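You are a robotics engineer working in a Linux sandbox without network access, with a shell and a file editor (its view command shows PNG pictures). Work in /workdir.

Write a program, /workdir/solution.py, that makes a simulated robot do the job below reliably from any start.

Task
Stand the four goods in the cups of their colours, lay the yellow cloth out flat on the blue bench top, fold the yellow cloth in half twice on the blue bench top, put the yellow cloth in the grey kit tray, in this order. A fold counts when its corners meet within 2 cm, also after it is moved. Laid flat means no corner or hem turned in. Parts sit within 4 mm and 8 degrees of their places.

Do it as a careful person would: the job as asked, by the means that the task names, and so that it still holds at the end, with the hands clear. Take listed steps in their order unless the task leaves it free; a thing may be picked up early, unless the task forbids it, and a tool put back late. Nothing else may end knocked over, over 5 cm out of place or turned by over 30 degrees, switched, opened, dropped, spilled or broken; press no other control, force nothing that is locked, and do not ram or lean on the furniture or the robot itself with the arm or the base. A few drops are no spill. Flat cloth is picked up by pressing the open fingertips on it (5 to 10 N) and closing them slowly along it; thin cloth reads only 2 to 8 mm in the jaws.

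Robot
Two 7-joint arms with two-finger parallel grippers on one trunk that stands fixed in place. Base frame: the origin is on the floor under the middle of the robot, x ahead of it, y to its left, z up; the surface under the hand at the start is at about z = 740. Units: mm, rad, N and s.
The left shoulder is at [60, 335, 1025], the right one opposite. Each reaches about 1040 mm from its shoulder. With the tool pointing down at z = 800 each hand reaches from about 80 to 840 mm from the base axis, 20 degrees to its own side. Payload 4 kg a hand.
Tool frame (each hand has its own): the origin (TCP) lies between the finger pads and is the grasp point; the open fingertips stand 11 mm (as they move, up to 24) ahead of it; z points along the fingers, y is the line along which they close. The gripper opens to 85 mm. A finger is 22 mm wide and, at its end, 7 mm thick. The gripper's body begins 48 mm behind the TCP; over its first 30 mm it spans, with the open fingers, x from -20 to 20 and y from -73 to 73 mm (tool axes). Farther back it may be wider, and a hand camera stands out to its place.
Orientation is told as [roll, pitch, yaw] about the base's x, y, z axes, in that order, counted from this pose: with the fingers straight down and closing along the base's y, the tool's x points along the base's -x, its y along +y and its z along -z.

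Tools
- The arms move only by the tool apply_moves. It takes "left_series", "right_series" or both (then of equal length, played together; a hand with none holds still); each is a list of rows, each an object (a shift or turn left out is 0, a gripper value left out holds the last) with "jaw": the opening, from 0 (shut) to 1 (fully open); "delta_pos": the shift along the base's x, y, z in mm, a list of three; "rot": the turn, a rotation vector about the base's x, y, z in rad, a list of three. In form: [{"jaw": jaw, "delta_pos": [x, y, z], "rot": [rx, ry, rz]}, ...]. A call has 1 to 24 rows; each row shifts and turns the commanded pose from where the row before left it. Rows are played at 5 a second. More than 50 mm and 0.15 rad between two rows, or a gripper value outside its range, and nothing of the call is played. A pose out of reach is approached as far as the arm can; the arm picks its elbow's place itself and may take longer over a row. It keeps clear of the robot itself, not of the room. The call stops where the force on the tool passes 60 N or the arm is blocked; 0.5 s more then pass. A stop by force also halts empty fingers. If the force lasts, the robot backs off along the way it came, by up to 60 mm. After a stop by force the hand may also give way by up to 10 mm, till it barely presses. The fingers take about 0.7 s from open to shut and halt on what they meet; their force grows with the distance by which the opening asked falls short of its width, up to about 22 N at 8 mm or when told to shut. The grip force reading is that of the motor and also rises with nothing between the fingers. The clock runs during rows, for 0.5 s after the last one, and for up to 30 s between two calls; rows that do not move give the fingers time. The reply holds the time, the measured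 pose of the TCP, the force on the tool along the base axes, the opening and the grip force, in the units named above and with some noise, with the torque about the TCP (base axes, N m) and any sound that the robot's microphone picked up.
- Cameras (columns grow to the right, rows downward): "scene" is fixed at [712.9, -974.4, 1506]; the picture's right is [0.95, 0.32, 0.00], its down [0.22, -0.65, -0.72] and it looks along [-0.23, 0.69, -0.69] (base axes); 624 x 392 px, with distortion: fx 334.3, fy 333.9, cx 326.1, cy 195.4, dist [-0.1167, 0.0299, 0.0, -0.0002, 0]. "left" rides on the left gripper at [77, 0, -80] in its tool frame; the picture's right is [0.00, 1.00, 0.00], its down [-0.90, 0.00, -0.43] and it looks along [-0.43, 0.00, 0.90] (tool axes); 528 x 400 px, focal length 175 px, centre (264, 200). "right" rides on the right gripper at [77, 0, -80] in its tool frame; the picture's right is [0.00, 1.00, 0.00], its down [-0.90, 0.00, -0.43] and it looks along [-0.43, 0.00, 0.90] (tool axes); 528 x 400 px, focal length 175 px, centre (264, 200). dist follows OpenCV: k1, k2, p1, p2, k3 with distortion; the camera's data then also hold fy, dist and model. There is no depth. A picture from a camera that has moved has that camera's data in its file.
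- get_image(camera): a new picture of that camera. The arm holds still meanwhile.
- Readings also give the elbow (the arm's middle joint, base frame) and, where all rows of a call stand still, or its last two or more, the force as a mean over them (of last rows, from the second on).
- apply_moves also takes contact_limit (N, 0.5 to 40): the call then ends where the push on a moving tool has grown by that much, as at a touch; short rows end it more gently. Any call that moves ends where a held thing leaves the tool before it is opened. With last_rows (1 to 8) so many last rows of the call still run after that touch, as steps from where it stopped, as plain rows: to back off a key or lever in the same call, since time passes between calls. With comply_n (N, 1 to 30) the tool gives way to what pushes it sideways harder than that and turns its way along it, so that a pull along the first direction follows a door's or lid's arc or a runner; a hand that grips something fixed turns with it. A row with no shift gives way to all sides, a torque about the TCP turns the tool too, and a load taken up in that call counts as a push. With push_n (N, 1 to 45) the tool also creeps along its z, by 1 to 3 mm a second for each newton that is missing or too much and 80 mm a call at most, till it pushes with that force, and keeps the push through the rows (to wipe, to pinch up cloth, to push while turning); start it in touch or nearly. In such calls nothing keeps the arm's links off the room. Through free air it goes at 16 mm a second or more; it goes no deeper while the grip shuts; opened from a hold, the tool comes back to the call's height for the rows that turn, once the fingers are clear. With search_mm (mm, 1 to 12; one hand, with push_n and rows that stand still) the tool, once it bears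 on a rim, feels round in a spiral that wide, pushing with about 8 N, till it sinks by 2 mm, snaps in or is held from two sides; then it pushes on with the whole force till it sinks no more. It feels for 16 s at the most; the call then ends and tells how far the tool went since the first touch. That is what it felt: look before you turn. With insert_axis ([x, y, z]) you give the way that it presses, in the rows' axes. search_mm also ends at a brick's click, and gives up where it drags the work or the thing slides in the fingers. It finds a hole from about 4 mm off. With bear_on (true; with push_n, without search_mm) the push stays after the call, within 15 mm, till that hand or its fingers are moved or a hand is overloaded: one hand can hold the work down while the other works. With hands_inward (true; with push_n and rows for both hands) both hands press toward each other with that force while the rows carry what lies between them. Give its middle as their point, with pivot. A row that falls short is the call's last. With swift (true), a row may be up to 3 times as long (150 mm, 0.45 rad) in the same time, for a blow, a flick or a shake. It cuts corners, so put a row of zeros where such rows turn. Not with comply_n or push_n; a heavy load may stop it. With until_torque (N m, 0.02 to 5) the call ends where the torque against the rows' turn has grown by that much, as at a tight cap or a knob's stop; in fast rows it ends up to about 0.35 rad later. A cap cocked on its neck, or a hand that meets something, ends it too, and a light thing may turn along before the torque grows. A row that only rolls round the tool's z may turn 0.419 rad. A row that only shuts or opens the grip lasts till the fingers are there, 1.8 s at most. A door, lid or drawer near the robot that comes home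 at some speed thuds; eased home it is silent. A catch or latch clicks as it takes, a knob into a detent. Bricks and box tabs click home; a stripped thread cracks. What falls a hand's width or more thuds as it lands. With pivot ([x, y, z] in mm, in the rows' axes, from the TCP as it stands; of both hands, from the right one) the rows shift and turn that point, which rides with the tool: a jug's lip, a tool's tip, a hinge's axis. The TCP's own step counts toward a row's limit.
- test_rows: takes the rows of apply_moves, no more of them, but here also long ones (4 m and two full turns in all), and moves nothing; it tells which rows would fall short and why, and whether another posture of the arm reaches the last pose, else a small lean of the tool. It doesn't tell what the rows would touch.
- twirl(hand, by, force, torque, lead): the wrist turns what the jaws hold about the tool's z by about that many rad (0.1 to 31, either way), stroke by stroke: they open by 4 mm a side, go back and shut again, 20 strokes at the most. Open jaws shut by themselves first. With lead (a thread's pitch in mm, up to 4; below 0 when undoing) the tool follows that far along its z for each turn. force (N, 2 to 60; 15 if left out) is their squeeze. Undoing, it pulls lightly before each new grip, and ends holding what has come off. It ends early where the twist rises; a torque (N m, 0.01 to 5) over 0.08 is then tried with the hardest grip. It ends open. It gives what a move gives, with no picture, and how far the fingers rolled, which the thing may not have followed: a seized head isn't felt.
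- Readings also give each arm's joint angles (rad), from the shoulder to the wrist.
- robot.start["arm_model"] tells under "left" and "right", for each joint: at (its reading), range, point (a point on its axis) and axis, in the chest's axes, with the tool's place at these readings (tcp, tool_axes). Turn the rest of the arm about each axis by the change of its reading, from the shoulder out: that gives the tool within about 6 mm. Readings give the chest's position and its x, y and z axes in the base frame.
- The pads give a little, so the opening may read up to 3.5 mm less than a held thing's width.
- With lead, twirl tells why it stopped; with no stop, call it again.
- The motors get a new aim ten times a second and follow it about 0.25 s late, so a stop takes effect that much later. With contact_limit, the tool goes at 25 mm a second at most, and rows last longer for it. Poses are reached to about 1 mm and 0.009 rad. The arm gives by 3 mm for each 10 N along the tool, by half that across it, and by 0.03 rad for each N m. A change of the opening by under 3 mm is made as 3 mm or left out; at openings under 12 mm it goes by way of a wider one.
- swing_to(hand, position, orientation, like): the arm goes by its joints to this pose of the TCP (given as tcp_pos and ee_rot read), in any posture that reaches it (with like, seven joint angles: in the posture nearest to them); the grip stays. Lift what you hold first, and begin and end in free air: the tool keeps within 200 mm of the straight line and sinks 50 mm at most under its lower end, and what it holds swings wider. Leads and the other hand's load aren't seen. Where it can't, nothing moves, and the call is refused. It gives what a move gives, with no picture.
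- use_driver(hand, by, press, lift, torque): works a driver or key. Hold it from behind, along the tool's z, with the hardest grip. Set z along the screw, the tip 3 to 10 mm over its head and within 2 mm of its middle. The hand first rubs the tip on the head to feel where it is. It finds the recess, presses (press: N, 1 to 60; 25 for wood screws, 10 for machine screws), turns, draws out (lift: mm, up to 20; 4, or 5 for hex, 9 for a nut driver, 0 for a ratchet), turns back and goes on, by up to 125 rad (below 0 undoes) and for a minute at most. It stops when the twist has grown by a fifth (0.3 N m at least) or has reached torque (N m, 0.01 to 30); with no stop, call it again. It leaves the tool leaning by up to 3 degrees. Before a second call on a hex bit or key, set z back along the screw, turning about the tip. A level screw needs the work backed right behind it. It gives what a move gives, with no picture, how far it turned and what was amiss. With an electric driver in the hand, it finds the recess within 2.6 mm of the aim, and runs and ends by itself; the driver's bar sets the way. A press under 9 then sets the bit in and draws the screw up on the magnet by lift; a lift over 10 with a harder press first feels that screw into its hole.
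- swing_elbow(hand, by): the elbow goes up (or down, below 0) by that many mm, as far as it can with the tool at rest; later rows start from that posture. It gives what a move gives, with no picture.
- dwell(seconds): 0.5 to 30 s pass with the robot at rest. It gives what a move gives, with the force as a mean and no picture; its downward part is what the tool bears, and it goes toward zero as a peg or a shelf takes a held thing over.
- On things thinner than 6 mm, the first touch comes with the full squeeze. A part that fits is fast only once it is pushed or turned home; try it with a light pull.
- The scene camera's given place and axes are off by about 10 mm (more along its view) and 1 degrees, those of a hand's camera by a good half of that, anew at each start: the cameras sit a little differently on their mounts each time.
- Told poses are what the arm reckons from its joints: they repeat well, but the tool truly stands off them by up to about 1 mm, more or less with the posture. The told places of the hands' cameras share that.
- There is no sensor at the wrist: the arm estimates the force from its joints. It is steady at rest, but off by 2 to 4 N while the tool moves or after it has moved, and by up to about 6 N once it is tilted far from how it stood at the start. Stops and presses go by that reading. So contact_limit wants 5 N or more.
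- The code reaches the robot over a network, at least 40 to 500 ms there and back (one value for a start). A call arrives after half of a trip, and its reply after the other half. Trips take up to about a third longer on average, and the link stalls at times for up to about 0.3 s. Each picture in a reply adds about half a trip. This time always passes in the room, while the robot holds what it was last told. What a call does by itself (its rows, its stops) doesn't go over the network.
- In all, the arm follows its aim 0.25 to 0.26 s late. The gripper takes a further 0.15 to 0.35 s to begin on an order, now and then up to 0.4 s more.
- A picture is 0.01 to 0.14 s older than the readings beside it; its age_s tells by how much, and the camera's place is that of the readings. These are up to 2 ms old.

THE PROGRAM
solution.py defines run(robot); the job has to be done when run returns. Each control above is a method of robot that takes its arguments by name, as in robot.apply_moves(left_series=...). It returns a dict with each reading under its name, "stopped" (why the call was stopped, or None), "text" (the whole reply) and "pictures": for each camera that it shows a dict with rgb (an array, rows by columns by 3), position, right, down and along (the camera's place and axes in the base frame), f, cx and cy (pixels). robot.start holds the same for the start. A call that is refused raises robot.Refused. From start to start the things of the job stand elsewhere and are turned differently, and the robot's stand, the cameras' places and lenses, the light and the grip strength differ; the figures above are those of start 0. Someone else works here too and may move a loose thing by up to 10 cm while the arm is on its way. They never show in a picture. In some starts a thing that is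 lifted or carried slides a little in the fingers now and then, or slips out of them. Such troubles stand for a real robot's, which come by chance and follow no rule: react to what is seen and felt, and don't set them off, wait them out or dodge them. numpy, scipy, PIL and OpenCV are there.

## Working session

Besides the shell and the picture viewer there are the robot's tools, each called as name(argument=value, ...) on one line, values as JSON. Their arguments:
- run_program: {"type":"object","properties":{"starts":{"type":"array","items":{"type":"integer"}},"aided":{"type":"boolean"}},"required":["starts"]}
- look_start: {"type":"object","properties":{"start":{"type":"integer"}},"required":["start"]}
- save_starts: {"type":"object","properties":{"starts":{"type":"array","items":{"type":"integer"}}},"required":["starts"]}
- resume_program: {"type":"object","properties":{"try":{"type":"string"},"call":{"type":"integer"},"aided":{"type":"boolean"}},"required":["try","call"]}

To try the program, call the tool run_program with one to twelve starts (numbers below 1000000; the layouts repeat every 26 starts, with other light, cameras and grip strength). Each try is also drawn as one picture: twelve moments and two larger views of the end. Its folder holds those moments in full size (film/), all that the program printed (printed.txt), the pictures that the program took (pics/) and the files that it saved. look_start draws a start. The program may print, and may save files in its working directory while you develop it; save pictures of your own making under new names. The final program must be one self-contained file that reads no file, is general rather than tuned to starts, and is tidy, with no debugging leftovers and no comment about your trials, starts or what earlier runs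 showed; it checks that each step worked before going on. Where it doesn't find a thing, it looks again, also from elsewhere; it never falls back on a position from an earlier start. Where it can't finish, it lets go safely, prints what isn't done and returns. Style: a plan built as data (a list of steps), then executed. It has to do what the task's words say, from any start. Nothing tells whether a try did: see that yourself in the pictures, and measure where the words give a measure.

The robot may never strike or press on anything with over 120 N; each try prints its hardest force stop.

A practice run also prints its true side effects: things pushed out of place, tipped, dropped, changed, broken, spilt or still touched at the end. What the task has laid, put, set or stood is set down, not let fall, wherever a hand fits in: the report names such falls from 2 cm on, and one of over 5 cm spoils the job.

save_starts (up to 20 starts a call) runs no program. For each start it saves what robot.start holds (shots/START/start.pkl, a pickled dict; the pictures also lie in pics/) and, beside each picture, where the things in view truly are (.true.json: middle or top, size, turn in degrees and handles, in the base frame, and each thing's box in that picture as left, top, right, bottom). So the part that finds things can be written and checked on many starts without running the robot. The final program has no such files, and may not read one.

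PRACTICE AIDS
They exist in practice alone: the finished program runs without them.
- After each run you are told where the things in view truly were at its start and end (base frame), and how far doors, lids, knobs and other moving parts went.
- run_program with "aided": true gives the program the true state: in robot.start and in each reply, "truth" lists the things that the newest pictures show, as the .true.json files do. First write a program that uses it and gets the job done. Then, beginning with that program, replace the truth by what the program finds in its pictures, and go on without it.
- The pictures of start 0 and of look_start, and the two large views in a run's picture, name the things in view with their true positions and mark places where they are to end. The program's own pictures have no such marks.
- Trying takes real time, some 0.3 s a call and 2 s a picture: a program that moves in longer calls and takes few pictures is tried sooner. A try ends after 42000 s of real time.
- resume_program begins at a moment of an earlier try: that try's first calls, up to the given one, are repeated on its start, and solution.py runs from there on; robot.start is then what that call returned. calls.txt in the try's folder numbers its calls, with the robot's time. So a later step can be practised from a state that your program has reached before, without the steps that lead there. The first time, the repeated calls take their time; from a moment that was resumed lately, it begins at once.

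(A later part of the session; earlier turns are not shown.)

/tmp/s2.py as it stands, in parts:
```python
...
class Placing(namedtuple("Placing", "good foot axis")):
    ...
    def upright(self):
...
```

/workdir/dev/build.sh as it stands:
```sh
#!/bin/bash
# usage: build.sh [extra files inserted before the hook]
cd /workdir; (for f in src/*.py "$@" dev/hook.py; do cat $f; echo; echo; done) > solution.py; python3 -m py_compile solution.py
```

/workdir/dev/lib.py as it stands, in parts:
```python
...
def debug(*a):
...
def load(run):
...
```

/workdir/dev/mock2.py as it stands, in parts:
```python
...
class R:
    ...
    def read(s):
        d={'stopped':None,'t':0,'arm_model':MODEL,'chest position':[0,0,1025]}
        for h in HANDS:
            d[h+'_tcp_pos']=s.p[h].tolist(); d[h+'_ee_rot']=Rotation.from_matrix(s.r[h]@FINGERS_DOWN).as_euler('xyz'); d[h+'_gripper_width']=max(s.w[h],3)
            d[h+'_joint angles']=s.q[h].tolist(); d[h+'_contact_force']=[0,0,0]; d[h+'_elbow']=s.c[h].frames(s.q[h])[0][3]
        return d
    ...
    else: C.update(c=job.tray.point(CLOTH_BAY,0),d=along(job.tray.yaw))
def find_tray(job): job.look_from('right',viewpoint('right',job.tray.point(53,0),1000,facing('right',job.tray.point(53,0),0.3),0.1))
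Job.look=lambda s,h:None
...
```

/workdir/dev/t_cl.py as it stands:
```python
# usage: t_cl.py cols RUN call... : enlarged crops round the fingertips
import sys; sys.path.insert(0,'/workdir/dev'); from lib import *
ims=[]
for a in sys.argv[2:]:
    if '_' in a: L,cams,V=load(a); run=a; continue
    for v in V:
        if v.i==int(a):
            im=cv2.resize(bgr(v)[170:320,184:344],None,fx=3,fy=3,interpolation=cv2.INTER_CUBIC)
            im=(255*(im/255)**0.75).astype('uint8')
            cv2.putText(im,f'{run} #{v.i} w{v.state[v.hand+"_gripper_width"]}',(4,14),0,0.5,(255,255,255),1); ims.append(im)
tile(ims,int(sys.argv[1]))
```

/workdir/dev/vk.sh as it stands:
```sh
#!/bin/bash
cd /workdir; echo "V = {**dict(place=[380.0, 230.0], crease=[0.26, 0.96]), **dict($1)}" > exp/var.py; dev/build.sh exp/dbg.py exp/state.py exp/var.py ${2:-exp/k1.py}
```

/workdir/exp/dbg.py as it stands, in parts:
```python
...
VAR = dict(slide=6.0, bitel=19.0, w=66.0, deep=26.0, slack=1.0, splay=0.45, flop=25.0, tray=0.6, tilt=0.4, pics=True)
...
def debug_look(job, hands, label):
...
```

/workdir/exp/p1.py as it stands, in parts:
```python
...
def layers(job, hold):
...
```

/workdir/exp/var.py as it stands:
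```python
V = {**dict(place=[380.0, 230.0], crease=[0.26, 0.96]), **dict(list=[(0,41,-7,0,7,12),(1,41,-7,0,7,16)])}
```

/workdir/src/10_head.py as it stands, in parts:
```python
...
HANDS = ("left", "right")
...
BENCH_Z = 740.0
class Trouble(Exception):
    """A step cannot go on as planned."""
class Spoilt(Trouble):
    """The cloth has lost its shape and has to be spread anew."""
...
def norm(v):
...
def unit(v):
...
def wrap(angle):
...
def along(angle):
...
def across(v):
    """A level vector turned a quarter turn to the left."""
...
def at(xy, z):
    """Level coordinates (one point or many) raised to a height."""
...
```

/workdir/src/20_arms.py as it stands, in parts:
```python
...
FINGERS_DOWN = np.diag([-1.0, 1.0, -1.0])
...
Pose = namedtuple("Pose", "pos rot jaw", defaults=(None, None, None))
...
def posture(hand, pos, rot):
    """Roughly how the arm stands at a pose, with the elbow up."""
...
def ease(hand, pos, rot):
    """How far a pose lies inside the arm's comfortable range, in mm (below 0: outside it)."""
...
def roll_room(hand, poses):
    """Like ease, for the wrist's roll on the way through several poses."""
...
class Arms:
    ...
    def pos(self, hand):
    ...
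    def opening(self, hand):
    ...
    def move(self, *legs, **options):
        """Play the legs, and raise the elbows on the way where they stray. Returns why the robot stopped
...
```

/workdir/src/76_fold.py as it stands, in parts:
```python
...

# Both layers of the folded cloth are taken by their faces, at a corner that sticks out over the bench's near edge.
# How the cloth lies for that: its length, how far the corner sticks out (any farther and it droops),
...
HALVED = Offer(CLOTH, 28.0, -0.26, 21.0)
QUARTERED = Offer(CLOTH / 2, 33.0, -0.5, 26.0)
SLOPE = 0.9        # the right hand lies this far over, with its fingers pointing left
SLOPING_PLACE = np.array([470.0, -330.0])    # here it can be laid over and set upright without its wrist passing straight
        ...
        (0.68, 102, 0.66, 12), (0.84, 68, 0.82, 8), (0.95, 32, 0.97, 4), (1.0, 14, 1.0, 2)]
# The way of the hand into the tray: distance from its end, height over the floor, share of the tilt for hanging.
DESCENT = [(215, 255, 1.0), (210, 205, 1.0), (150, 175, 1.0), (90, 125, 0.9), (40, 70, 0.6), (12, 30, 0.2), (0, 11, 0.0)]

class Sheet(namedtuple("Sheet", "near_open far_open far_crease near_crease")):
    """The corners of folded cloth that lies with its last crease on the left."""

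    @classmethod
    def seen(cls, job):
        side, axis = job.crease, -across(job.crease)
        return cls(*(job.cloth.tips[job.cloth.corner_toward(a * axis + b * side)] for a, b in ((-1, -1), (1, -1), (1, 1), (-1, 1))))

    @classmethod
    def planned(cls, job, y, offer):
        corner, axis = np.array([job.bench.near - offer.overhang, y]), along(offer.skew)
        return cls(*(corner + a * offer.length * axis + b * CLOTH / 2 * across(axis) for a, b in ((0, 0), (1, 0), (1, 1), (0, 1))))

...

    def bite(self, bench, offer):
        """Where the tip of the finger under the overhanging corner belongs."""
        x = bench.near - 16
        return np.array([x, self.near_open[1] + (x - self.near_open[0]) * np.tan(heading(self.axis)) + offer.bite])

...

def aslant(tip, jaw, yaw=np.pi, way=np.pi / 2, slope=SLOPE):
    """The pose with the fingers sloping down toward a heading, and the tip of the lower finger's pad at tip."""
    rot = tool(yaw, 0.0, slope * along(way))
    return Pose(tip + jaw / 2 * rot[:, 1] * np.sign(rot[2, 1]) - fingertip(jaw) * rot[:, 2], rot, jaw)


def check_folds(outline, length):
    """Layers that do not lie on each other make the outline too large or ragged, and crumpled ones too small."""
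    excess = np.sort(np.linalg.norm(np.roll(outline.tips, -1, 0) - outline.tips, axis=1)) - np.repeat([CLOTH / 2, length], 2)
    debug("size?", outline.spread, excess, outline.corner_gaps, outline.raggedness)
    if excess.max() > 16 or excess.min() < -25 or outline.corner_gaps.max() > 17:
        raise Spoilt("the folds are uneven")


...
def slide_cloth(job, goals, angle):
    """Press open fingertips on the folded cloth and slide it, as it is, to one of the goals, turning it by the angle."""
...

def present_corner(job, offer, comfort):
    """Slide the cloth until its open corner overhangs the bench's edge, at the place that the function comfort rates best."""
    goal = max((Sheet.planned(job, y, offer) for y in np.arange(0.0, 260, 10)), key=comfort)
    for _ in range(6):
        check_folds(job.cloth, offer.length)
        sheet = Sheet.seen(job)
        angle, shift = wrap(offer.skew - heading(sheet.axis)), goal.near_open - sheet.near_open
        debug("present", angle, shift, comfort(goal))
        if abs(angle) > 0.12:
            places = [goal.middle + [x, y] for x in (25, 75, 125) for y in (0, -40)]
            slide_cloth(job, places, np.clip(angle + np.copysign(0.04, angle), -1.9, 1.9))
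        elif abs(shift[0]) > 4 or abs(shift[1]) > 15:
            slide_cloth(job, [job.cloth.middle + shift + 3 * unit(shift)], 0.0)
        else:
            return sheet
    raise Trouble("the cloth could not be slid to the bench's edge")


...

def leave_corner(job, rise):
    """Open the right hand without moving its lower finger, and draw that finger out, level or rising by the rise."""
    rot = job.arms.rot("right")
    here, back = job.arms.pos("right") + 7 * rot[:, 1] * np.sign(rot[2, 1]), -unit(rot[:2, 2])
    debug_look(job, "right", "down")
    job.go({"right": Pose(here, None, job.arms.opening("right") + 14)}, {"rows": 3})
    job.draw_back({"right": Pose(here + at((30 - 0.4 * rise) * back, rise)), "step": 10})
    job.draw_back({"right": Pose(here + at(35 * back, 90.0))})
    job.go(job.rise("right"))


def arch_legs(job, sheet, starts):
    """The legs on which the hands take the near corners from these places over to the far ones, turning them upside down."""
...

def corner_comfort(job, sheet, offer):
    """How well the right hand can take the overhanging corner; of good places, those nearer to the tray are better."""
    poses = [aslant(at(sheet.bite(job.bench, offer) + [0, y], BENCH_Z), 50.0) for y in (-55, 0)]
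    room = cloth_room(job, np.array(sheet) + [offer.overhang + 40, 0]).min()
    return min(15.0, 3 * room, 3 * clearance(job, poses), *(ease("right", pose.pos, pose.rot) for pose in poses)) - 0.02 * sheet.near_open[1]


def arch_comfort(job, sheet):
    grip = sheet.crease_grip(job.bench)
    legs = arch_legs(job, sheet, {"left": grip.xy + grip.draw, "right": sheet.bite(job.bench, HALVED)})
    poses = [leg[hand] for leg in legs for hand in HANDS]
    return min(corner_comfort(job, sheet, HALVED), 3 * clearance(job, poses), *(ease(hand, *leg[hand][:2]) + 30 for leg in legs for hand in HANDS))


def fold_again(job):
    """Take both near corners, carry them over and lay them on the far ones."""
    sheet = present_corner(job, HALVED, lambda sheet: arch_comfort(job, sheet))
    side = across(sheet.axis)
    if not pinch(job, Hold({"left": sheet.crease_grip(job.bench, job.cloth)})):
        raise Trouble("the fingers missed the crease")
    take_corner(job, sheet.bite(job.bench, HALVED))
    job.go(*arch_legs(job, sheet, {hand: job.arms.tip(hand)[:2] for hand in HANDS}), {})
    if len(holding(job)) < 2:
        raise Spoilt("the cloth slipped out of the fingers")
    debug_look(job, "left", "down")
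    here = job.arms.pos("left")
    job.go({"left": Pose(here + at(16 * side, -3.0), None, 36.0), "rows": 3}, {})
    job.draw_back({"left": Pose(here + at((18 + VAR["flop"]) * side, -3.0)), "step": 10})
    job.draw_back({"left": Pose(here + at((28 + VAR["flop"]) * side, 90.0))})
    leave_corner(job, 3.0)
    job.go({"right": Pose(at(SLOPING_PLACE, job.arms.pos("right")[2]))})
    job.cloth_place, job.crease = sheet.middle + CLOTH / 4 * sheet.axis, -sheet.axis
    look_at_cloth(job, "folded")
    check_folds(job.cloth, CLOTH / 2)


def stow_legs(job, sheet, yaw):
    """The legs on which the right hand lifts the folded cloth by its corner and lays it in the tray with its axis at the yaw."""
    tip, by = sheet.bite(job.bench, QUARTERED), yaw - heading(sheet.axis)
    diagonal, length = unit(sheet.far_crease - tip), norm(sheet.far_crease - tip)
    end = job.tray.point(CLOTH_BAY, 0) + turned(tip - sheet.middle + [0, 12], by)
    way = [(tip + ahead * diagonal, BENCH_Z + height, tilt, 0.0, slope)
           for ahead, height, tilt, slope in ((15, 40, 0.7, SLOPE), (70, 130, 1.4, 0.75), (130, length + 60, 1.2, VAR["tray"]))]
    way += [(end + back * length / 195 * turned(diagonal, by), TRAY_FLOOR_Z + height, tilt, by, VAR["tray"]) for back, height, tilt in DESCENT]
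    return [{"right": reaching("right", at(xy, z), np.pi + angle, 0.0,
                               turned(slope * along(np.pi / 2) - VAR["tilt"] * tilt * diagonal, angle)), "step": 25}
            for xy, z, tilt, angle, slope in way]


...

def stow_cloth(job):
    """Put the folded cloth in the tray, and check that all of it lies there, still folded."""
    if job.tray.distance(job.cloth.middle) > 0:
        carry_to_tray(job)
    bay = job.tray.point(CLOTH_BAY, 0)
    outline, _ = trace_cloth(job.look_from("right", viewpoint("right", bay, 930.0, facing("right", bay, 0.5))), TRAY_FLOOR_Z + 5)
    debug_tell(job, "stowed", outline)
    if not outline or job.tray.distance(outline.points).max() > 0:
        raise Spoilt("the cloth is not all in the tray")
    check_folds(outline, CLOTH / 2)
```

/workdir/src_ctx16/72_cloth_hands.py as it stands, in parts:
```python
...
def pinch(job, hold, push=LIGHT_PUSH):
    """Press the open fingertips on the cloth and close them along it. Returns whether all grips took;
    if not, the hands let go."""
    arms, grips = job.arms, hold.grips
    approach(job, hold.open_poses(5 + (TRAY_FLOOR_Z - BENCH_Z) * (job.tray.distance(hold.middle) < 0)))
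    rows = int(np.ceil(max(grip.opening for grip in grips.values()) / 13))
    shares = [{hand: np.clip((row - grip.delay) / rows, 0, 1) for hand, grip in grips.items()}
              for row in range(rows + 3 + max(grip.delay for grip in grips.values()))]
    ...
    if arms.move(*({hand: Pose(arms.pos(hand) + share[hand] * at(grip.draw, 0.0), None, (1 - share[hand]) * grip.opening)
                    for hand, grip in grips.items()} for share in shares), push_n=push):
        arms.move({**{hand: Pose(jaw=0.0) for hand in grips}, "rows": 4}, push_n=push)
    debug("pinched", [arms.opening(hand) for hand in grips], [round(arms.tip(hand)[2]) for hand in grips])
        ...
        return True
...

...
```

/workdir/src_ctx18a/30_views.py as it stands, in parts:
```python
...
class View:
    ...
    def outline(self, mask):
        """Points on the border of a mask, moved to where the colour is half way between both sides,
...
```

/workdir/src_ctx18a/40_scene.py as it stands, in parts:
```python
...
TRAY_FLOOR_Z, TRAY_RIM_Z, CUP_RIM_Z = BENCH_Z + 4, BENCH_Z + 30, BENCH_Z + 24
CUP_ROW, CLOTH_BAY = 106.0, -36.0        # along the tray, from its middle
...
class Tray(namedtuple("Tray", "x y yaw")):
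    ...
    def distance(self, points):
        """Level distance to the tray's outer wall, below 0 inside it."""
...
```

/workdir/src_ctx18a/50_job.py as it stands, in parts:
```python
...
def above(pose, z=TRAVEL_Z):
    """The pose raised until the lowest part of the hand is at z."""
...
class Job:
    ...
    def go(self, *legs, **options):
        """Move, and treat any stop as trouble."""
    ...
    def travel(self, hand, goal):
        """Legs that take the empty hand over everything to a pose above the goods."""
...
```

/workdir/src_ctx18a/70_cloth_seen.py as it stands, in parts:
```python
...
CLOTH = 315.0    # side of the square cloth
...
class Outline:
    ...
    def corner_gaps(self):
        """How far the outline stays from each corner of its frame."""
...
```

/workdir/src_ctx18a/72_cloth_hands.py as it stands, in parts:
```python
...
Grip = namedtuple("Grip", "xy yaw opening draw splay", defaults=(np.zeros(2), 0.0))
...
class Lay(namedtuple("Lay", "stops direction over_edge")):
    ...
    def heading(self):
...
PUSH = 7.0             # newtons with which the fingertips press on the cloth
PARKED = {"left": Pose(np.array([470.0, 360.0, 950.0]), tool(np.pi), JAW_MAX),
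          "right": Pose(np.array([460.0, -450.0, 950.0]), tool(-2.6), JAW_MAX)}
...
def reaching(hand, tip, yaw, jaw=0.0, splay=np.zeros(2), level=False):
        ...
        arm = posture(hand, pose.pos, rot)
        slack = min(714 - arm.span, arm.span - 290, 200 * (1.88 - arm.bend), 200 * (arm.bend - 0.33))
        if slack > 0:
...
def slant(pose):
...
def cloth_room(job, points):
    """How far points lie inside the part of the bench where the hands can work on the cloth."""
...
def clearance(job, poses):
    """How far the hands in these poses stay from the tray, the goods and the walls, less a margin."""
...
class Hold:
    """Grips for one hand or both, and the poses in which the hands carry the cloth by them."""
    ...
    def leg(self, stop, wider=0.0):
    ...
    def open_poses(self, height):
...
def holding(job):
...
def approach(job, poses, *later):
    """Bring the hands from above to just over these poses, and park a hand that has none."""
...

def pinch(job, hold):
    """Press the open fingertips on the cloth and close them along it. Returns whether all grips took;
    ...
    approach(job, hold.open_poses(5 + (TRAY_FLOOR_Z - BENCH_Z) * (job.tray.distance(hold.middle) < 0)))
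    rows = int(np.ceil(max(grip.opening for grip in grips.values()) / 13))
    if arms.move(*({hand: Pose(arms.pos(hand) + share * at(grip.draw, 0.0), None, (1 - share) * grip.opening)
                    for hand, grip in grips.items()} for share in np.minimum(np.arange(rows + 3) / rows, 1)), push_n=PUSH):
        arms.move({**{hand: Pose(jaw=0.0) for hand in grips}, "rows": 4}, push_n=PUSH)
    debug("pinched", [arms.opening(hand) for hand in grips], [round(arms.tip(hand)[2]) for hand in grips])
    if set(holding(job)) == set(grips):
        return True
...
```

resume_program(try="079_start127", call=420, aided=true)

```text
start 127: the program ran to its end; ended at 922 s after 30 calls; force stops 0; side effects: none; picture: runs/081_start127/film.png
truly, at the start (base frame, mm): teal spray bottle middle [598.0, -187.0, 794.0], turned 101.0 degrees; orange keyboard brush middle [448.0, 2.0, 779.0], turned -44.0 degrees; red air blower middle [463.0, -69.0, 796.0], turned 69.0 degrees; purple swab tube middle [518.0, 19.0, 786.0], turned -38.0 degrees; yellow cloth middle [469.0, 121.0, 763.0], its own corners [[434.0, 86.0, 741.0], [513.0, 37.0, 741.0], [440.0, 61.0, 777.0], [493.0, 231.0, 741.0]], 21% lying open; blue bench top top [505.0, -5.0, 740.0], turned -90.0 degrees; grey kit tray top [379.0, -295.0, 744.0], turned -90.0 degrees; grey kit tray middle [415.0, -295.0, 755.0], turned -90.0 degrees
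truly, at the end (base frame, mm): teal spray bottle middle [521.0, -216.0, 798.0], turned 100.0 degrees; orange keyboard brush middle [521.0, -264.0, 783.0], turned 3.0 degrees; red air blower middle [522.0, -319.0, 800.0], turned 49.0 degrees; purple swab tube middle [521.0, -377.0, 790.0], turned -81.0 degrees; yellow cloth middle [362.0, 248.0, 743.0], its own corners [[189.0, 224.0, 738.0], [494.0, 138.0, 741.0], [494.0, 136.0, 742.0], [194.0, 225.0, 740.0]], 48% lying open; blue bench top top [505.0, -5.0, 740.0], turned -90.0 degrees; grey kit tray top [379.0, -295.0, 744.0], turned -90.0 degrees; grey kit tray middle [415.0, -295.0, 755.0], turned -90.0 degrees; red scrap tray middle [485.0, -770.0, 754.0], turned -90.0 degrees
```

```bash
cd /workdir; grep "##" runs/081_start127/dbg.txt | cut -c1-170; python3 dev/t_cl.py 2 081_start127 $(grep get_image runs/081_start127/dbg.txt | cut -d' ' -f1 | sed -n 4,7p)
```

```text
## state of 079_start127 [0]
## seen call 6 [[191, 204, 738], [498, 134, 741], [498, 133, 743], [196, 202, 741]] [315, 2, 310, 6, 315, 310] open 0.48 top 764.00 err 315/315
## res scoop 0 41 -7 0 7 12 slant 0.36 z 745.2 jaw 0.00 call 10
## res scoop 1 41 -7 0 7 16 slant 0.00 z 742.9 jaw 6.00 call 19
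## res lifted 5.60 [[187, 226, 736], [492, 144, 741], [494, 144, 742], [192, 226, 739]]
## seen call 30 [[189, 224, 738], [494, 138, 741], [494, 136, 742], [194, 225, 740]] [317, 2, 313, 5, 317, 312] open 0.48 top 764.00 err 317/317
## Done: exp.
```

View /workdir/view/a.png

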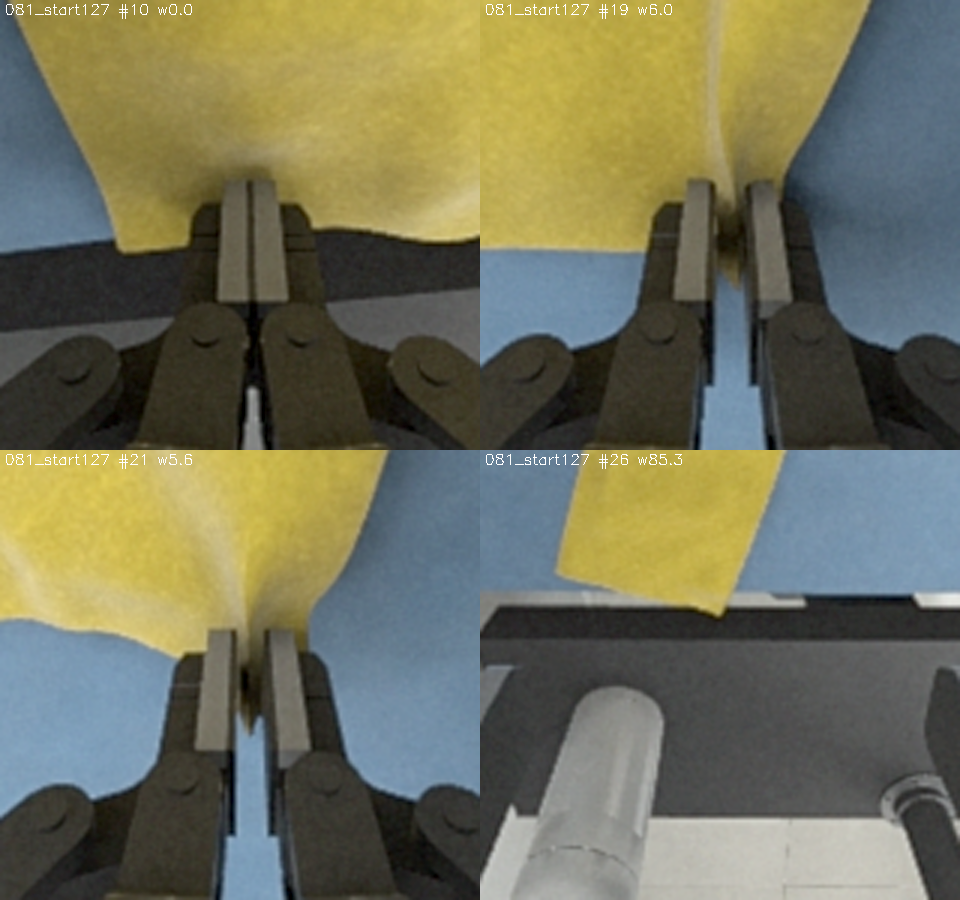

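```bash
cd /workdir; python3 - <<'E'
import sys; sys.path.insert(0,'/workdir/dev'); from lib import *
R=[]
for s in (127,120,122):
    L=pickle.load(open(f'/workdir/runs/079_start{s}/log.pkl','rb'))
    for e in L:
        r=e[1]
        if 'left_tcp_pos' in r:
            for h in HANDS:
                rot=Rotation.from_euler('xyz',r[h+'_ee_rot']).as_matrix()@FINGERS_DOWN
                R.append((posture(h,np.array(r[h+'_tcp_pos']),rot).span,r[h+'_joint angles'][3],*r[h+'_joint angles']))
R=np.array(R); R=R[np.argsort(R[:,0])]; print(R[:400:30].round(2))
E
python3 dev/t_ver.py 1 079 | cut -c1-150
```

```text
[[282.71   2.4   -0.52   0.65  -0.24   2.4   -0.86   0.41  -0.39]
 [294.89   2.38   0.52   0.56   0.18   2.38   0.34   0.35   0.72]
 [301.     2.35   0.17   0.63   0.19   2.35  -0.02   0.56   0.27]
 [312.79   2.31   0.31   0.36  -0.08   2.31   0.26   0.6    0.58]
 [328.83   2.27   0.58   0.33   0.17   2.27  -0.12   0.59  -0.31]
 [338.59   2.25   0.92   0.61   0.36   2.25  -0.6    0.45  -1.47]
 [350.     2.2    0.65   0.63  -0.02   2.2   -0.03   0.34  -0.65]
 [359.94   2.16   0.62   0.65  -0.15   2.16   0.28   0.35  -1.  ]
 [371.     2.11  -0.06   0.71  -0.46   2.11   0.7    0.47   1.13]
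 [380.06   2.11   1.08   0.22   0.42   2.11  -0.15   0.87  -2.09]
 [385.48   2.09   0.47   0.66   0.4    2.09  -0.53   0.49  -1.32]
 [392.78   2.06   0.41   0.64   0.06   2.06  -0.1    0.49  -1.09]
 [398.84   2.04   0.37   0.29   0.06   2.04  -0.03   0.82   1.36]
 [403.83   2.02   0.84   0.64  -0.04   2.02   0.07   0.48  -0.93]]
  4 | 158 160 320 320 | 50.5 gap  6 rag  4 skew  1 | 140:388
  4 | 146 157 315 318 | 48.0 gap  8 rag  8 skew  0 | 127:397
  7 | 159 160 319 321 | 50.9 gap  8 rag  6 skew  1 | 120:279
  8 | 155 159 319 322 | 50.6 gap  8 rag  5 skew  0 | 125:266
  8 | 159 160 315 320 | 50.1 gap  7 rag  5 skew  3 | 121:275
  8 | 155 159 318 320 | 50.3 gap  7 rag  5 skew  2 | 123:211
  8 | 157 159 316 321 | 48.5 gap  7 rag 19 skew  3 | 140:607
  9 | 147 160 320 320 | 48.1 gap  5 rag  8 skew  0 | 119:470
 10 | 156 159 316 325 | 49.9 gap  9 rag  6 skew  1 | 124:387
 10 | 143 158 317 321 | 47.8 gap  7 rag  8 skew  3 | 118:239
 10 | 157 159 318 320 | 50.1 gap  8 rag  5 skew  5 | 126:197
 11 | 149 159 321 321 | 48.8 gap  7 rag  5 skew  1 | 118:602
 11 | 160 160 318 320 | 50.3 gap  9 rag  6 skew  2 | 125:666
 12 | 156 158 322 322 | 50.5 gap 10 rag  7 skew  6 | 117:252
 13 | 158 160 318 320 | 50.7 gap  5 rag  3 skew  3 | 124:239
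 15 | 159 159 317 320 | 50.4 gap  6 rag  4 skew  3 | 120:533
 16 | 155 157 320 327 | 49.9 gap 14 rag  9 skew  3 | 121:623
 17 | 156 158 315 321 | 50.1 gap  6 rag  4 skew  7 | 122:277
 20 | 155 159 316 320 | 49.9 gap  6 rag  4 skew  0 | 117:529
 26 | 149 161 321 323 | 50.3 gap 12 rag  9 skew  1 | 121:444
```

```bash
cd /workdir; dev/vk.sh "list=[(0,41,-7,0,14,14),(1,27,6,.08,9,14)]"
```

```text
(no output)
```

resume_program(try="079_start127", call=420, aided=true)

```text
start 127: the program ran to its end; ended at 925 s after 33 calls; force stops 0; side effects: none; picture: runs/082_start127/film.png
truly, at the start (base frame, mm): teal spray bottle middle [598.0, -187.0, 794.0], turned 101.0 degrees; orange keyboard brush middle [448.0, 2.0, 779.0], turned -44.0 degrees; red air blower middle [463.0, -69.0, 796.0], turned 69.0 degrees; purple swab tube middle [518.0, 19.0, 786.0], turned -38.0 degrees; yellow cloth middle [469.0, 121.0, 763.0], its own corners [[434.0, 86.0, 741.0], [513.0, 37.0, 741.0], [440.0, 61.0, 777.0], [493.0, 231.0, 741.0]], 21% lying open; blue bench top top [505.0, -5.0, 740.0], turned -90.0 degrees; grey kit tray top [379.0, -295.0, 744.0], turned -90.0 degrees; grey kit tray middle [415.0, -295.0, 755.0], turned -90.0 degrees
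truly, at the end (base frame, mm): teal spray bottle middle [521.0, -216.0, 798.0], turned 100.0 degrees; orange keyboard brush middle [521.0, -264.0, 783.0], turned 3.0 degrees; red air blower middle [522.0, -319.0, 800.0], turned 49.0 degrees; purple swab tube middle [521.0, -377.0, 790.0], turned -81.0 degrees; yellow cloth middle [356.0, 235.0, 743.0], its own corners [[190.0, 193.0, 731.0], [491.0, 131.0, 741.0], [496.0, 137.0, 742.0], [195.0, 202.0, 734.0]], 48% lying open; blue bench top top [505.0, -5.0, 740.0], turned -90.0 degrees; grey kit tray top [379.0, -295.0, 744.0], turned -90.0 degrees; grey kit tray middle [415.0, -295.0, 755.0], turned -90.0 degrees; red scrap tray middle [485.0, -770.0, 754.0], turned -90.0 degrees
```

```bash
cd /workdir; R=$(ls -d runs/*_start127 | tail -1); grep "## res" $R/dbg.txt | cut -c1-170; python3 dev/t_cl.py 2 $(basename $R) $(grep get_image $R/dbg.txt | cut -d' ' -f1 | sed -n 4,7p)
```

```text
## res scoop 0 41 -7 0 14 14 slant 0.36 z 744.7 jaw 2.40 call 10
## res lifted 2.40 [[190, 196, 731], [498, 139, 741], [498, 138, 743], [195, 212, 735]]
## res scoop 1 27 6 0.08 9 14 slant 0.08 z 741.5 jaw 9.90 call 22
## res lifted 9.70 [[190, 193, 731], [492, 133, 741], [498, 141, 742], [195, 202, 734]]
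```

View /workdir/view/a.png

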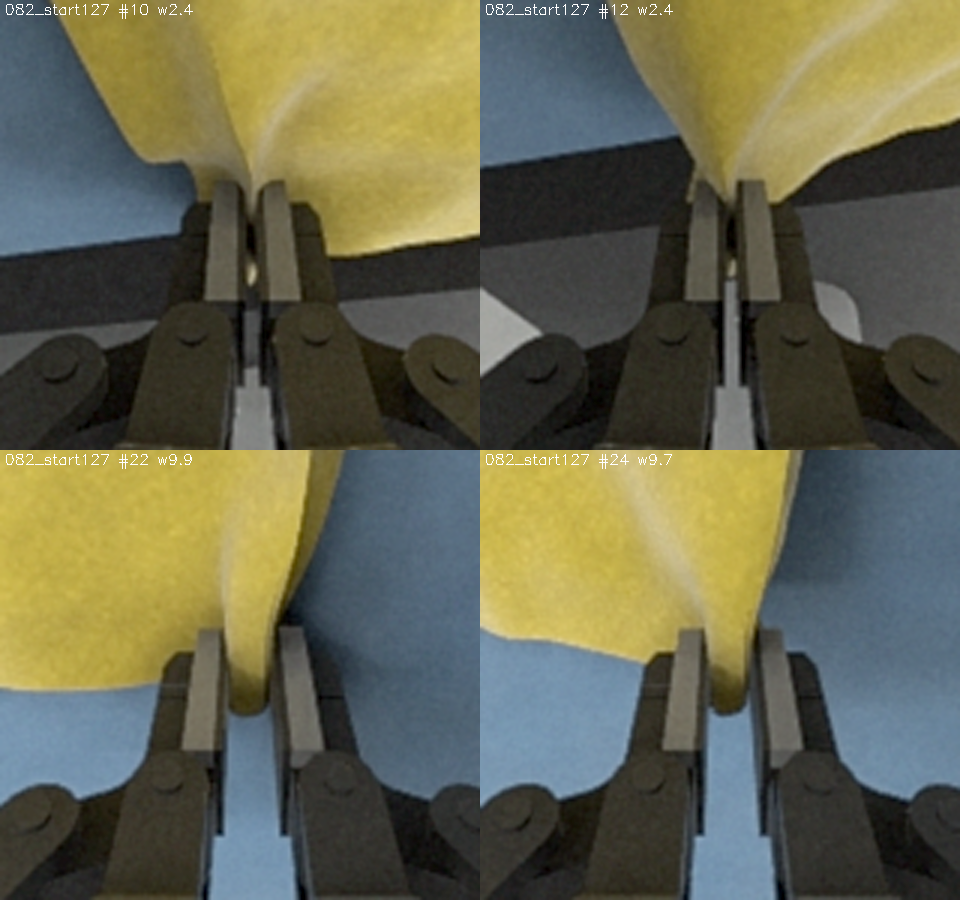

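```bash
cd /workdir; cp -r src src_ctx19a; python3 - <<'E'
import re
p='/workdir/src/76_fold.py'; s=open(p).read()
def rep(a,b):
    global s
    assert s.count(a)==1,(s.count(a),a); s=s.replace(a,b)
def between(a,b,new):
    global s
    i=s.index(a); j=s.index(b,i); s=s[:i]+new+s[j:]
between('# Both layers of the folded','SLOPE = 0.9','''# All layers of the folded cloth are taken by their faces, at a corner that sticks out over the bench's near edge.
OVERHANG = 30.0    # any farther and the corner droops
SKEW = -0.5        # the cloth is turned by this much, so that its other near corner stays on the bench
''')
between('# The way of the hand into the tray','class Sheet','''# The way of the hand to the tray and into it: distance along the cloth's diagonal, height, roll.
# Hanging cloth curls toward its underside, so it is laid upside down and its flanks fall open.
ASCENT = [(15, 45, 0.3), (70, 130, 0.9), (130, 255, 1.3)]
DESCENT = [(215, 255, 1.3), (210, 205, 1.3), (150, 175, 1.45), (90, 125, 1.85), (40, 70, 2.45), (12, 30, 2.9), (0, 11, np.pi)]


''')
rep('''    def planned(cls, job, y, offer):
        corner, axis = np.array([job.bench.near - offer.overhang, y]), along(offer.skew)
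        return cls(*(corner + a * offer.length * axis''','''    def planned(cls, job, y, length):
        corner, axis = np.array([job.bench.near - OVERHANG, y]), along(SKEW)
        return cls(*(corner + a * length * axis''')
between('    def bite(self','def aslant','''    def bite(self, bench):
        """Where the tip of the finger under the overhanging corner belongs."""
        return np.array([bench.near - VAR["xin"], self.near_open[1] + VAR["bite"]])

    def crease_grip(self, outline=None):
        """One finger stands on the cloth while the other sweeps the crease up against it."""
        side, point = across(self.axis), self.near_crease + VAR["inset"] * self.axis
        if outline:
            offsets = outline.points - point
            point = point + side * (offsets[np.abs(offsets @ self.axis) < 11] @ side).max()
        w = VAR["bitel"] + VAR["gap"]
        return Grip(point + (w / 2 - VAR["bitel"]) * side, heading(self.axis) + np.pi, w, -w / 2 * side, VAR["tiltl"])


''')
rep('''def check_folds(outline, length):''','''def check_folds(outline, length, leeway=0.0):''')
rep('''    if excess.max() > 16 or excess.min() < -25 or outline.corner_gaps.max() > 17:''','''    if max(excess.max() - 16, -25 - excess.min(), outline.corner_gaps.max() - 17) > leeway:''')
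between('def present_corner','def leave_corner','''def present_corner(job, length, comfort):
    """Slide the cloth until its open corner overhangs the bench's edge, at the place that the function comfort rates best."""
    goal = max((Sheet.planned(job, y, length) for y in np.arange(0.0, 270, 10)), key=comfort)
    for _ in range(6):
        check_folds(job.cloth, length, 10.0)
        sheet = Sheet.seen(job)
        droop = max(length - 3 - norm(sheet.far_open - sheet.near_open), 0) * sheet.axis
        angle, shift = wrap(SKEW - heading(sheet.axis)), goal.near_open - sheet.near_open + droop
        debug("present", angle, shift, comfort(goal), droop)
        if abs(angle) > 0.12:
            places = [goal.middle + [x, y] for x in (25, 75, 125) for y in (0, -40)]
            slide_cloth(job, places, np.clip(angle + np.copysign(0.04, angle), -1.9, 1.9))
        elif abs(shift[0]) > 5 or abs(shift[1]) > 15:
            slide_cloth(job, [job.cloth.middle + shift + 3 * unit(shift)], 0.0)
        else:
            return sheet._replace(near_open=sheet.near_open - droop)
    raise Trouble("the cloth could not be slid to the bench's edge")


def take_corner(job, bite, thickness):
    """Pass the right hand's lower finger under the overhanging corner from the side, lift the corner with it,
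    move it in over the bench and shut the fingers. The opening tells whether they hold all layers."""
    def pose(x, y, z, jaw=66.0):
        return aslant(np.array([job.bench.near + x, bite[1] + y, BENCH_Z + z]), jaw)

    high = above(pose(-23, -58, 30))
    job.go(*job.travel("right", high._replace(pos=at(SLOPING_PLACE, high.pos[2]))),
           {"right": Pose(np.maximum(high.pos, [420, -np.inf, 0]))}, {"right": high})
    way = [(-23, -58, 30, 48), (-23, -58, -26, 15), (-23, -6, -26, 12), (-20, -5, -8, 10), (-17, -4, 11, 10)]
    job.go(*({"right": pose(x, y, z), "step": step} for x, y, z, step in way),
           *({"right": aslant(at(bite, BENCH_Z + 11), jaw), "step": 8} for jaw in np.linspace(66.0, 0.0, 6)), {"rows": 4})
    debug_look(job, "right", "taken")
    if not thickness < job.arms.opening("right") < 18:
        leave_corner(job, 3.0)
        raise Trouble("the fingers missed the corner")


def take_crease(job, sheet):
    grip = sheet.crease_grip(job.cloth)
    for push in (14.0, 18.0, 10.0):
        if pinch(job, Hold({"left": grip}), push):
            return
    leave_corner(job, 3.0)
    raise Trouble("the fingers missed the crease")


''')
rep('''    poses = [aslant(at(sheet.bite(job.bench, offer) + [0, y], BENCH_Z), 50.0) for y in (-55, 0)]
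    room = cloth_room(job, np.array(sheet) + [offer.overhang + 40, 0]).min()''','''    poses = [aslant(at(sheet.bite(job.bench) + [-12, y], BENCH_Z), 50.0) for y in (-55, 0)]
    room = cloth_room(job, np.array(sheet) + [OVERHANG + 40, 0]).min()''')
rep('def corner_comfort(job, sheet, offer):','def corner_comfort(job, sheet):')
rep('''    grip = sheet.crease_grip(job.bench)
    legs = arch_legs(job, sheet, {"left": grip.xy + grip.draw, "right": sheet.bite(job.bench, HALVED)})
    poses = [leg[hand] for leg in legs for hand in HANDS]
    return min(corner_comfort(job, sheet, HALVED), 3 * clearance(job, poses), *(ease(hand, *leg[hand][:2]) + 30 for leg in legs for hand in HANDS))''',
'''    """How well the hands can make the second fold; the left one pinches best when it stands upright."""
    grip = sheet.crease_grip()
    legs = arch_legs(job, sheet, {"left": grip.xy + grip.draw, "right": sheet.bite(job.bench)})
    limits = [corner_comfort(job, sheet), 3 * clearance(job, [leg[hand] for leg in legs for hand in HANDS])]
    limits += [ease(hand, *leg[hand][:2]) + 30 for leg in legs for hand in HANDS]
    return min(limits) - 60 * slant(Hold({"left": grip}).open_poses(5)["left"])''')
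rep('''    sheet = present_corner(job, HALVED, lambda sheet: arch_comfort(job, sheet))
    side = across(sheet.axis)
    if not pinch(job, Hold({"left": sheet.crease_grip(job.bench, job.cloth)})):
        raise Trouble("the fingers missed the crease")
    take_corner(job, sheet.bite(job.bench, HALVED))
''','''    sheet = present_corner(job, CLOTH, lambda sheet: arch_comfort(job, sheet))
    side = across(sheet.axis)
    job.shift(PARKED)
    take_corner(job, sheet.bite(job.bench), 1.9)
    take_crease(job, sheet)
''')
between('def stow_legs','def stow_cloth','''def stow_legs(job, sheet, yaw, slope):
    """The legs on which the right hand lifts the folded cloth by its corner, lets it hang with the fingers at a slope,
    and lays it in the tray with its diagonal at the yaw."""
    tip = sheet.bite(job.bench)
    diagonal = unit(sheet.far_crease - tip)
    way = yaw - np.pi / 2 + heading(diagonal)
    end = job.tray.point(CLOTH_BAY, 0) - norm(sheet.middle - tip) * along(yaw) + 10 * along(way)
    poses = [aslant(at(tip + ahead * diagonal, BENCH_Z + height), 0.0, np.pi - roll, np.pi / 2, np.interp(height, (45, 255), (SLOPE, slope)))
             for ahead, height, roll in ASCENT]
    poses += [aslant(at(end + back * along(yaw), TRAY_FLOOR_Z + height), 0.0, way + np.pi / 2 - roll, way, np.interp(height, (30, 205), (0.6, slope)))
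              for back, height, roll in DESCENT]
    return [{"right": pose, "step": 25} for pose in poses]


def plan_stow(job, sheet):
    """Of the legs that the arm can make, those with the steepest slope: it lets the cloth hang most freely."""
    def comfort(legs):
        poses = [leg["right"] for leg in legs]
        return min(0.0, roll_room("right", poses), 3 * clearance(job, poses[3:]) + 30, *(ease("right", pose.pos, pose.rot) for pose in poses))

    return max((stow_legs(job, sheet, job.tray.yaw + np.pi / 4 + k * np.pi / 2, slope)
                for slope in (1.1, 0.85, 0.6) for k in (1, 2, 3, 0)), key=comfort)


def carry_to_tray(job):
    """Take the folded cloth by its four corners together, lift it and lay it in the tray's bay."""
    sheet = present_corner(job, CLOTH / 2, lambda sheet: corner_comfort(job, sheet))
    job.shift(PARKED)
    find_tray(job)
    legs = plan_stow(job, sheet)
    take_corner(job, sheet.bite(job.bench), 3.1)
    job.go(*legs[:4], {"rows": 3})
    debug_look(job, "right left", "hanging")
    if "right" not in holding(job):
        raise Spoilt("the cloth slipped out of the fingers")
    job.cloth_place = job.tray.point(CLOTH_BAY, 0)
    job.go(*legs[4:], {})
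    leave_corner(job, 28.0)


''')
open(p,'w').write(s)
p='/workdir/src/72_cloth_hands.py'; s=open(p).read()
rep('arm.span - 290,','arm.span - 279,')
rep('''def pinch(job, hold):''','''def pinch(job, hold, push=PUSH):''')
rep('''push_n=PUSH):
        arms.move({**{hand: Pose(jaw=0.0) for hand in grips}, "rows": 4}, push_n=PUSH)''','''push_n=push):
        arms.move({**{hand: Pose(jaw=0.0) for hand in grips}, "rows": 4}, push_n=push)''')
rep('if set(holding(job)) == set(grips):','if set(holding(job)) >= set(grips):')
open(p,'w').write(s)
for p in ('/workdir/exp/dbg.py','/workdir/dev/lib.py'):
    s=open(p).read()
    s=re.sub(r'VAR ?= ?dict\(.*pics=(\w+)\)',r'VAR = dict(slide=6.0, bitel=41.0, gap=-7.0, tiltl=0.0, inset=16.0, xin=4.0, bite=19.0, slack=1.0, splay=0.45, flop=25.0, pics=\1)',s); open(p,'w').write(s)
E
grep -n "def approach" -A8 src/72_cloth_hands.py
```

```text
217:def approach(job, poses, *later):
218-    """Bring the hands from above to just over these poses, and park a hand that has none."""
219-    job.shift({**with_parked(poses, *later), **hovering(poses)})
220-    job.go({hand: pose._replace(pos=pose.pos + 40 * UP) for hand, pose in poses.items()},
221-           {**{hand: pose._replace(pos=pose.pos + 11 * np.sin(slant(pose)) * UP) for hand, pose in poses.items()}, "step": 15})
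222-
223-
224-def pinch(job, hold, push=PUSH):
225-    """Press the open fingertips on the cloth and close them along it. Returns whether all grips took;
```

```bash
cd /workdir; cat > dev/ed.py <<'E'
class Ed:
    def __init__(s,p): s.p='/workdir/'+p; s.s=open(s.p).read()
    def rep(s,a,b):
        assert s.s.count(a)==1,(s.s.count(a),a); s.s=s.s.replace(a,b); return s
    def between(s,a,b,new):
        i=s.s.index(a); j=s.s.index(b,i) if b else len(s.s); s.s=s.s[:i]+new+s.s[j:]; return s
    def __enter__(s): return s
    def __exit__(s,t,*a):
        if t is None: open(s.p,'w').write(s.s)
E
python3 - <<'E'
import sys; sys.path.insert(0,'/workdir/dev'); from ed import Ed
with Ed('src/72_cloth_hands.py') as e:
    e.between('def pinch(','    rows = int','''def pinch(job, hold):
    approach(job, hold.open_poses(5 + (TRAY_FLOOR_Z - BENCH_Z) * (job.tray.distance(hold.middle) < 0)))
    return gather(job, hold.grips, PUSH)


def gather(job, grips, push):
    """Press the open fingertips on the cloth and close them along it. Returns whether all grips took;
    if not, the hands let go."""
    arms = job.arms
''')
with Ed('src/76_fold.py') as e:
    e.between('def take_crease','def leave_corner','''def take_corners(job, sheet):
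    """Take the open corner of the halved cloth with the right hand, and then the end of its crease with the left one."""
    grip = sheet.crease_grip(job.cloth)
    hold = Hold({"left": grip}); hold.heading = heading(across(sheet.axis))
    poses = hold.open_poses(7)
    approach(job, poses)
    take_corner(job, sheet.bite(job.bench), 1.9)
    for push in (14.0, 18.0, 10.0):
        job.go({**poses, "step": 15})
        if gather(job, {"left": grip}, push):
            return
    leave_corner(job, 3.0)
    raise Trouble("the fingers missed the crease")


''')
    e.rep('''    job.shift(PARKED)
    take_corner(job, sheet.bite(job.bench), 1.9)
    take_crease(job, sheet)
''','''    take_corners(job, sheet)
''')
with Ed('dev/mock2.py') as e:
    e.rep("d[h+'_gripper_width']=max(s.w[h],3)","d[h+'_gripper_width']=max(s.w[h],4)")
    e.rep("def find_tray(job):","""_ps=plan_stow
def plan_stow(job,sheet):
    L=_ps(job,sheet); P=[l['right'] for l in L]
    print(' [slope %.2f way %.2f ease %d roll %d clear %d]'%(slant(P[3]),heading(P[-1].rot[:2,2]),min(ease('right',p.pos,p.rot) for p in P),roll_room('right',P),clearance(job,P[3:])),end=''); return L
_tc=take_corners
def take_corners(job,sheet):
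    _tc(job,sheet); print(' y0 %d lean %.2f'%(sheet.near_open[1],slant(job.pose('left'))),end='')
def find_tray(job):""")
E
dev/build.sh exp/dbg.py; python3 dev/mock2.py | cut -c1-260
```

```text
216 544  taken {'rlow': -33} sw2  y0 259 lean 0.28  down {'rj5': -72} sw0   down {'rj5': -70} sw0   F {'rj5': -102, 'rj4': -5} sw2  [slope 1.10 way -0.45 ease 16 roll 294 clear -1]  taken {'rlow': -33} sw2   hanging {'rq6': -141} sw2   down {'rq6': -139, 'rj7'
216 544  taken {'rlow': -33} sw0  y0 199 lean 0.24  down {'rj5': -56} sw1   down {'rj5': -55} sw0   F {'rj5': -83, 'rj4': -5} sw2  [slope 0.85 way -2.13 ease 20 roll 314 clear 0]  taken {'rlow': -33} sw1   hanging  sw1   down  sw0   S  sw0 
266 494  taken {'rlow': -33} sw0  y0 159 lean 0.12  down {'rj5': -38} sw1   down {'rj5': -38} sw0   F {'rj5': -60, 'rj4': 0} sw2  [slope 0.85 way -2.13 ease 16 roll 332 clear 0]  taken {'rlow': -33} sw3   hanging  sw1   down  sw0   S  sw0 
266 544  taken {'rlow': -33} sw0  y0 159 lean 0.12  down {'rj5': -38} sw1   down {'rj5': -38} sw0   F {'rj5': -60, 'rj4': 0} sw2  [slope 0.85 way -2.13 ease 3 roll 327 clear 0]  taken {'rlow': -33} sw3   hanging  sw0   down  sw0   S  sw0 
316 494  taken {'rlow': -33} sw0  y0 99 lean 0.04  down {'rj5': -8} sw2   down {'rj5': -8} sw0   F {'rj5': -14, 'rj4': 6} sw1  [slope 0.85 way 1.01 ease 1 roll 133 clear -1]  taken {'rlow': -33} sw2   hanging {'rq2': 15} sw0   down  sw0   S {'rj7': -40} sw1 
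316 544  taken {'rlow': -33} sw0  y0 99 lean 0.04  down {'rj5': -8} sw2   down {'rj5': -8} sw0   F {'rj5': -14, 'rj4': 6} sw1  [slope 0.60 way 1.01 ease 32 roll 143 clear -1]  taken {'rlow': -33} sw2   hanging {'rq2': 2} sw0   down {'rq2': 5} sw1   S {'rj7': -
316 644  taken {'rlow': -33} sw2  y0 149 lean 0.04  down {'rj5': -24} sw2   down {'rj5': -24} sw0   F {'rj5': -38, 'rj4': 5} sw1  [slope 0.60 way 1.01 ease 34 roll 160 clear -1]  taken {'rlow': -33} sw2   hanging {'rq2': 6} sw0   down {'rq2': 9} sw0   S {'rj7'
366 494  taken {'rlow': -33} sw2  y0 0 lean 0.00  down  sw2   down  sw0   F {'rj4': 11} sw0  [slope 1.10 way 1.01 ease 13 roll 102 clear -1]  taken {'rlow': -33} sw2   hanging  sw0   down  sw0   S {'rj7': -46} sw2 
366 544  taken {'rlow': -33} sw2  y0 49 lean 0.00  down {'rj5': 13} sw2   down  sw0   F {'rj4': 11} sw0  [slope 0.85 way 1.01 ease 23 roll 107 clear -1]  taken {'rlow': -33} sw2   hanging  sw0   down  sw0   S {'rj7': -45} sw2 
366 594  taken {'rlow': -33} sw2  y0 99 lean 0.00  down {'rj5': 3} sw2   down {'rj5': 3} sw0   F {'rj5': 3, 'rj4': 11} sw0  [slope 1.10 way -0.56 ease 14 roll 290 clear -1]  taken {'rlow': -33} sw2   hanging {'rq6': 5, 'rj7': -198} sw2   down {'rj7': -459} sw0
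416 494  taken {'rlow': -33} sw3  y0 0 lean 0.00  down  sw0   down  sw0   F {'rj4': 11} sw1  [slope 1.10 way 1.01 ease 54 roll 72 clear -1]  taken {'rlow': -33} sw2   hanging  sw0   down  sw0   S {'rj7': -35} sw1 
416 544  taken {'rlow': -33} sw2  y0 49 lean 0.00  down {'rj5': 14} sw2   down  sw0   F {'rj4': 12} sw0  [slope 1.10 way 1.01 ease 32 roll 74 clear -1]  taken {'rlow': -33} sw2   hanging  sw0   down  sw0   S {'rj7': -42} sw2 
416 644  taken {'rlow': -33} sw2  y0 149 lean 0.00  down {'rj5': 1} sw2   down {'rj5': 1} sw0   F {'rj5': 0, 'rj4': 12} sw0  [slope 1.10 way 1.01 ease 11 roll 73 clear -1]  taken {'rlow': -33} sw2   hanging  sw0   down  sw0   S {'rj7': -42} sw2 
```

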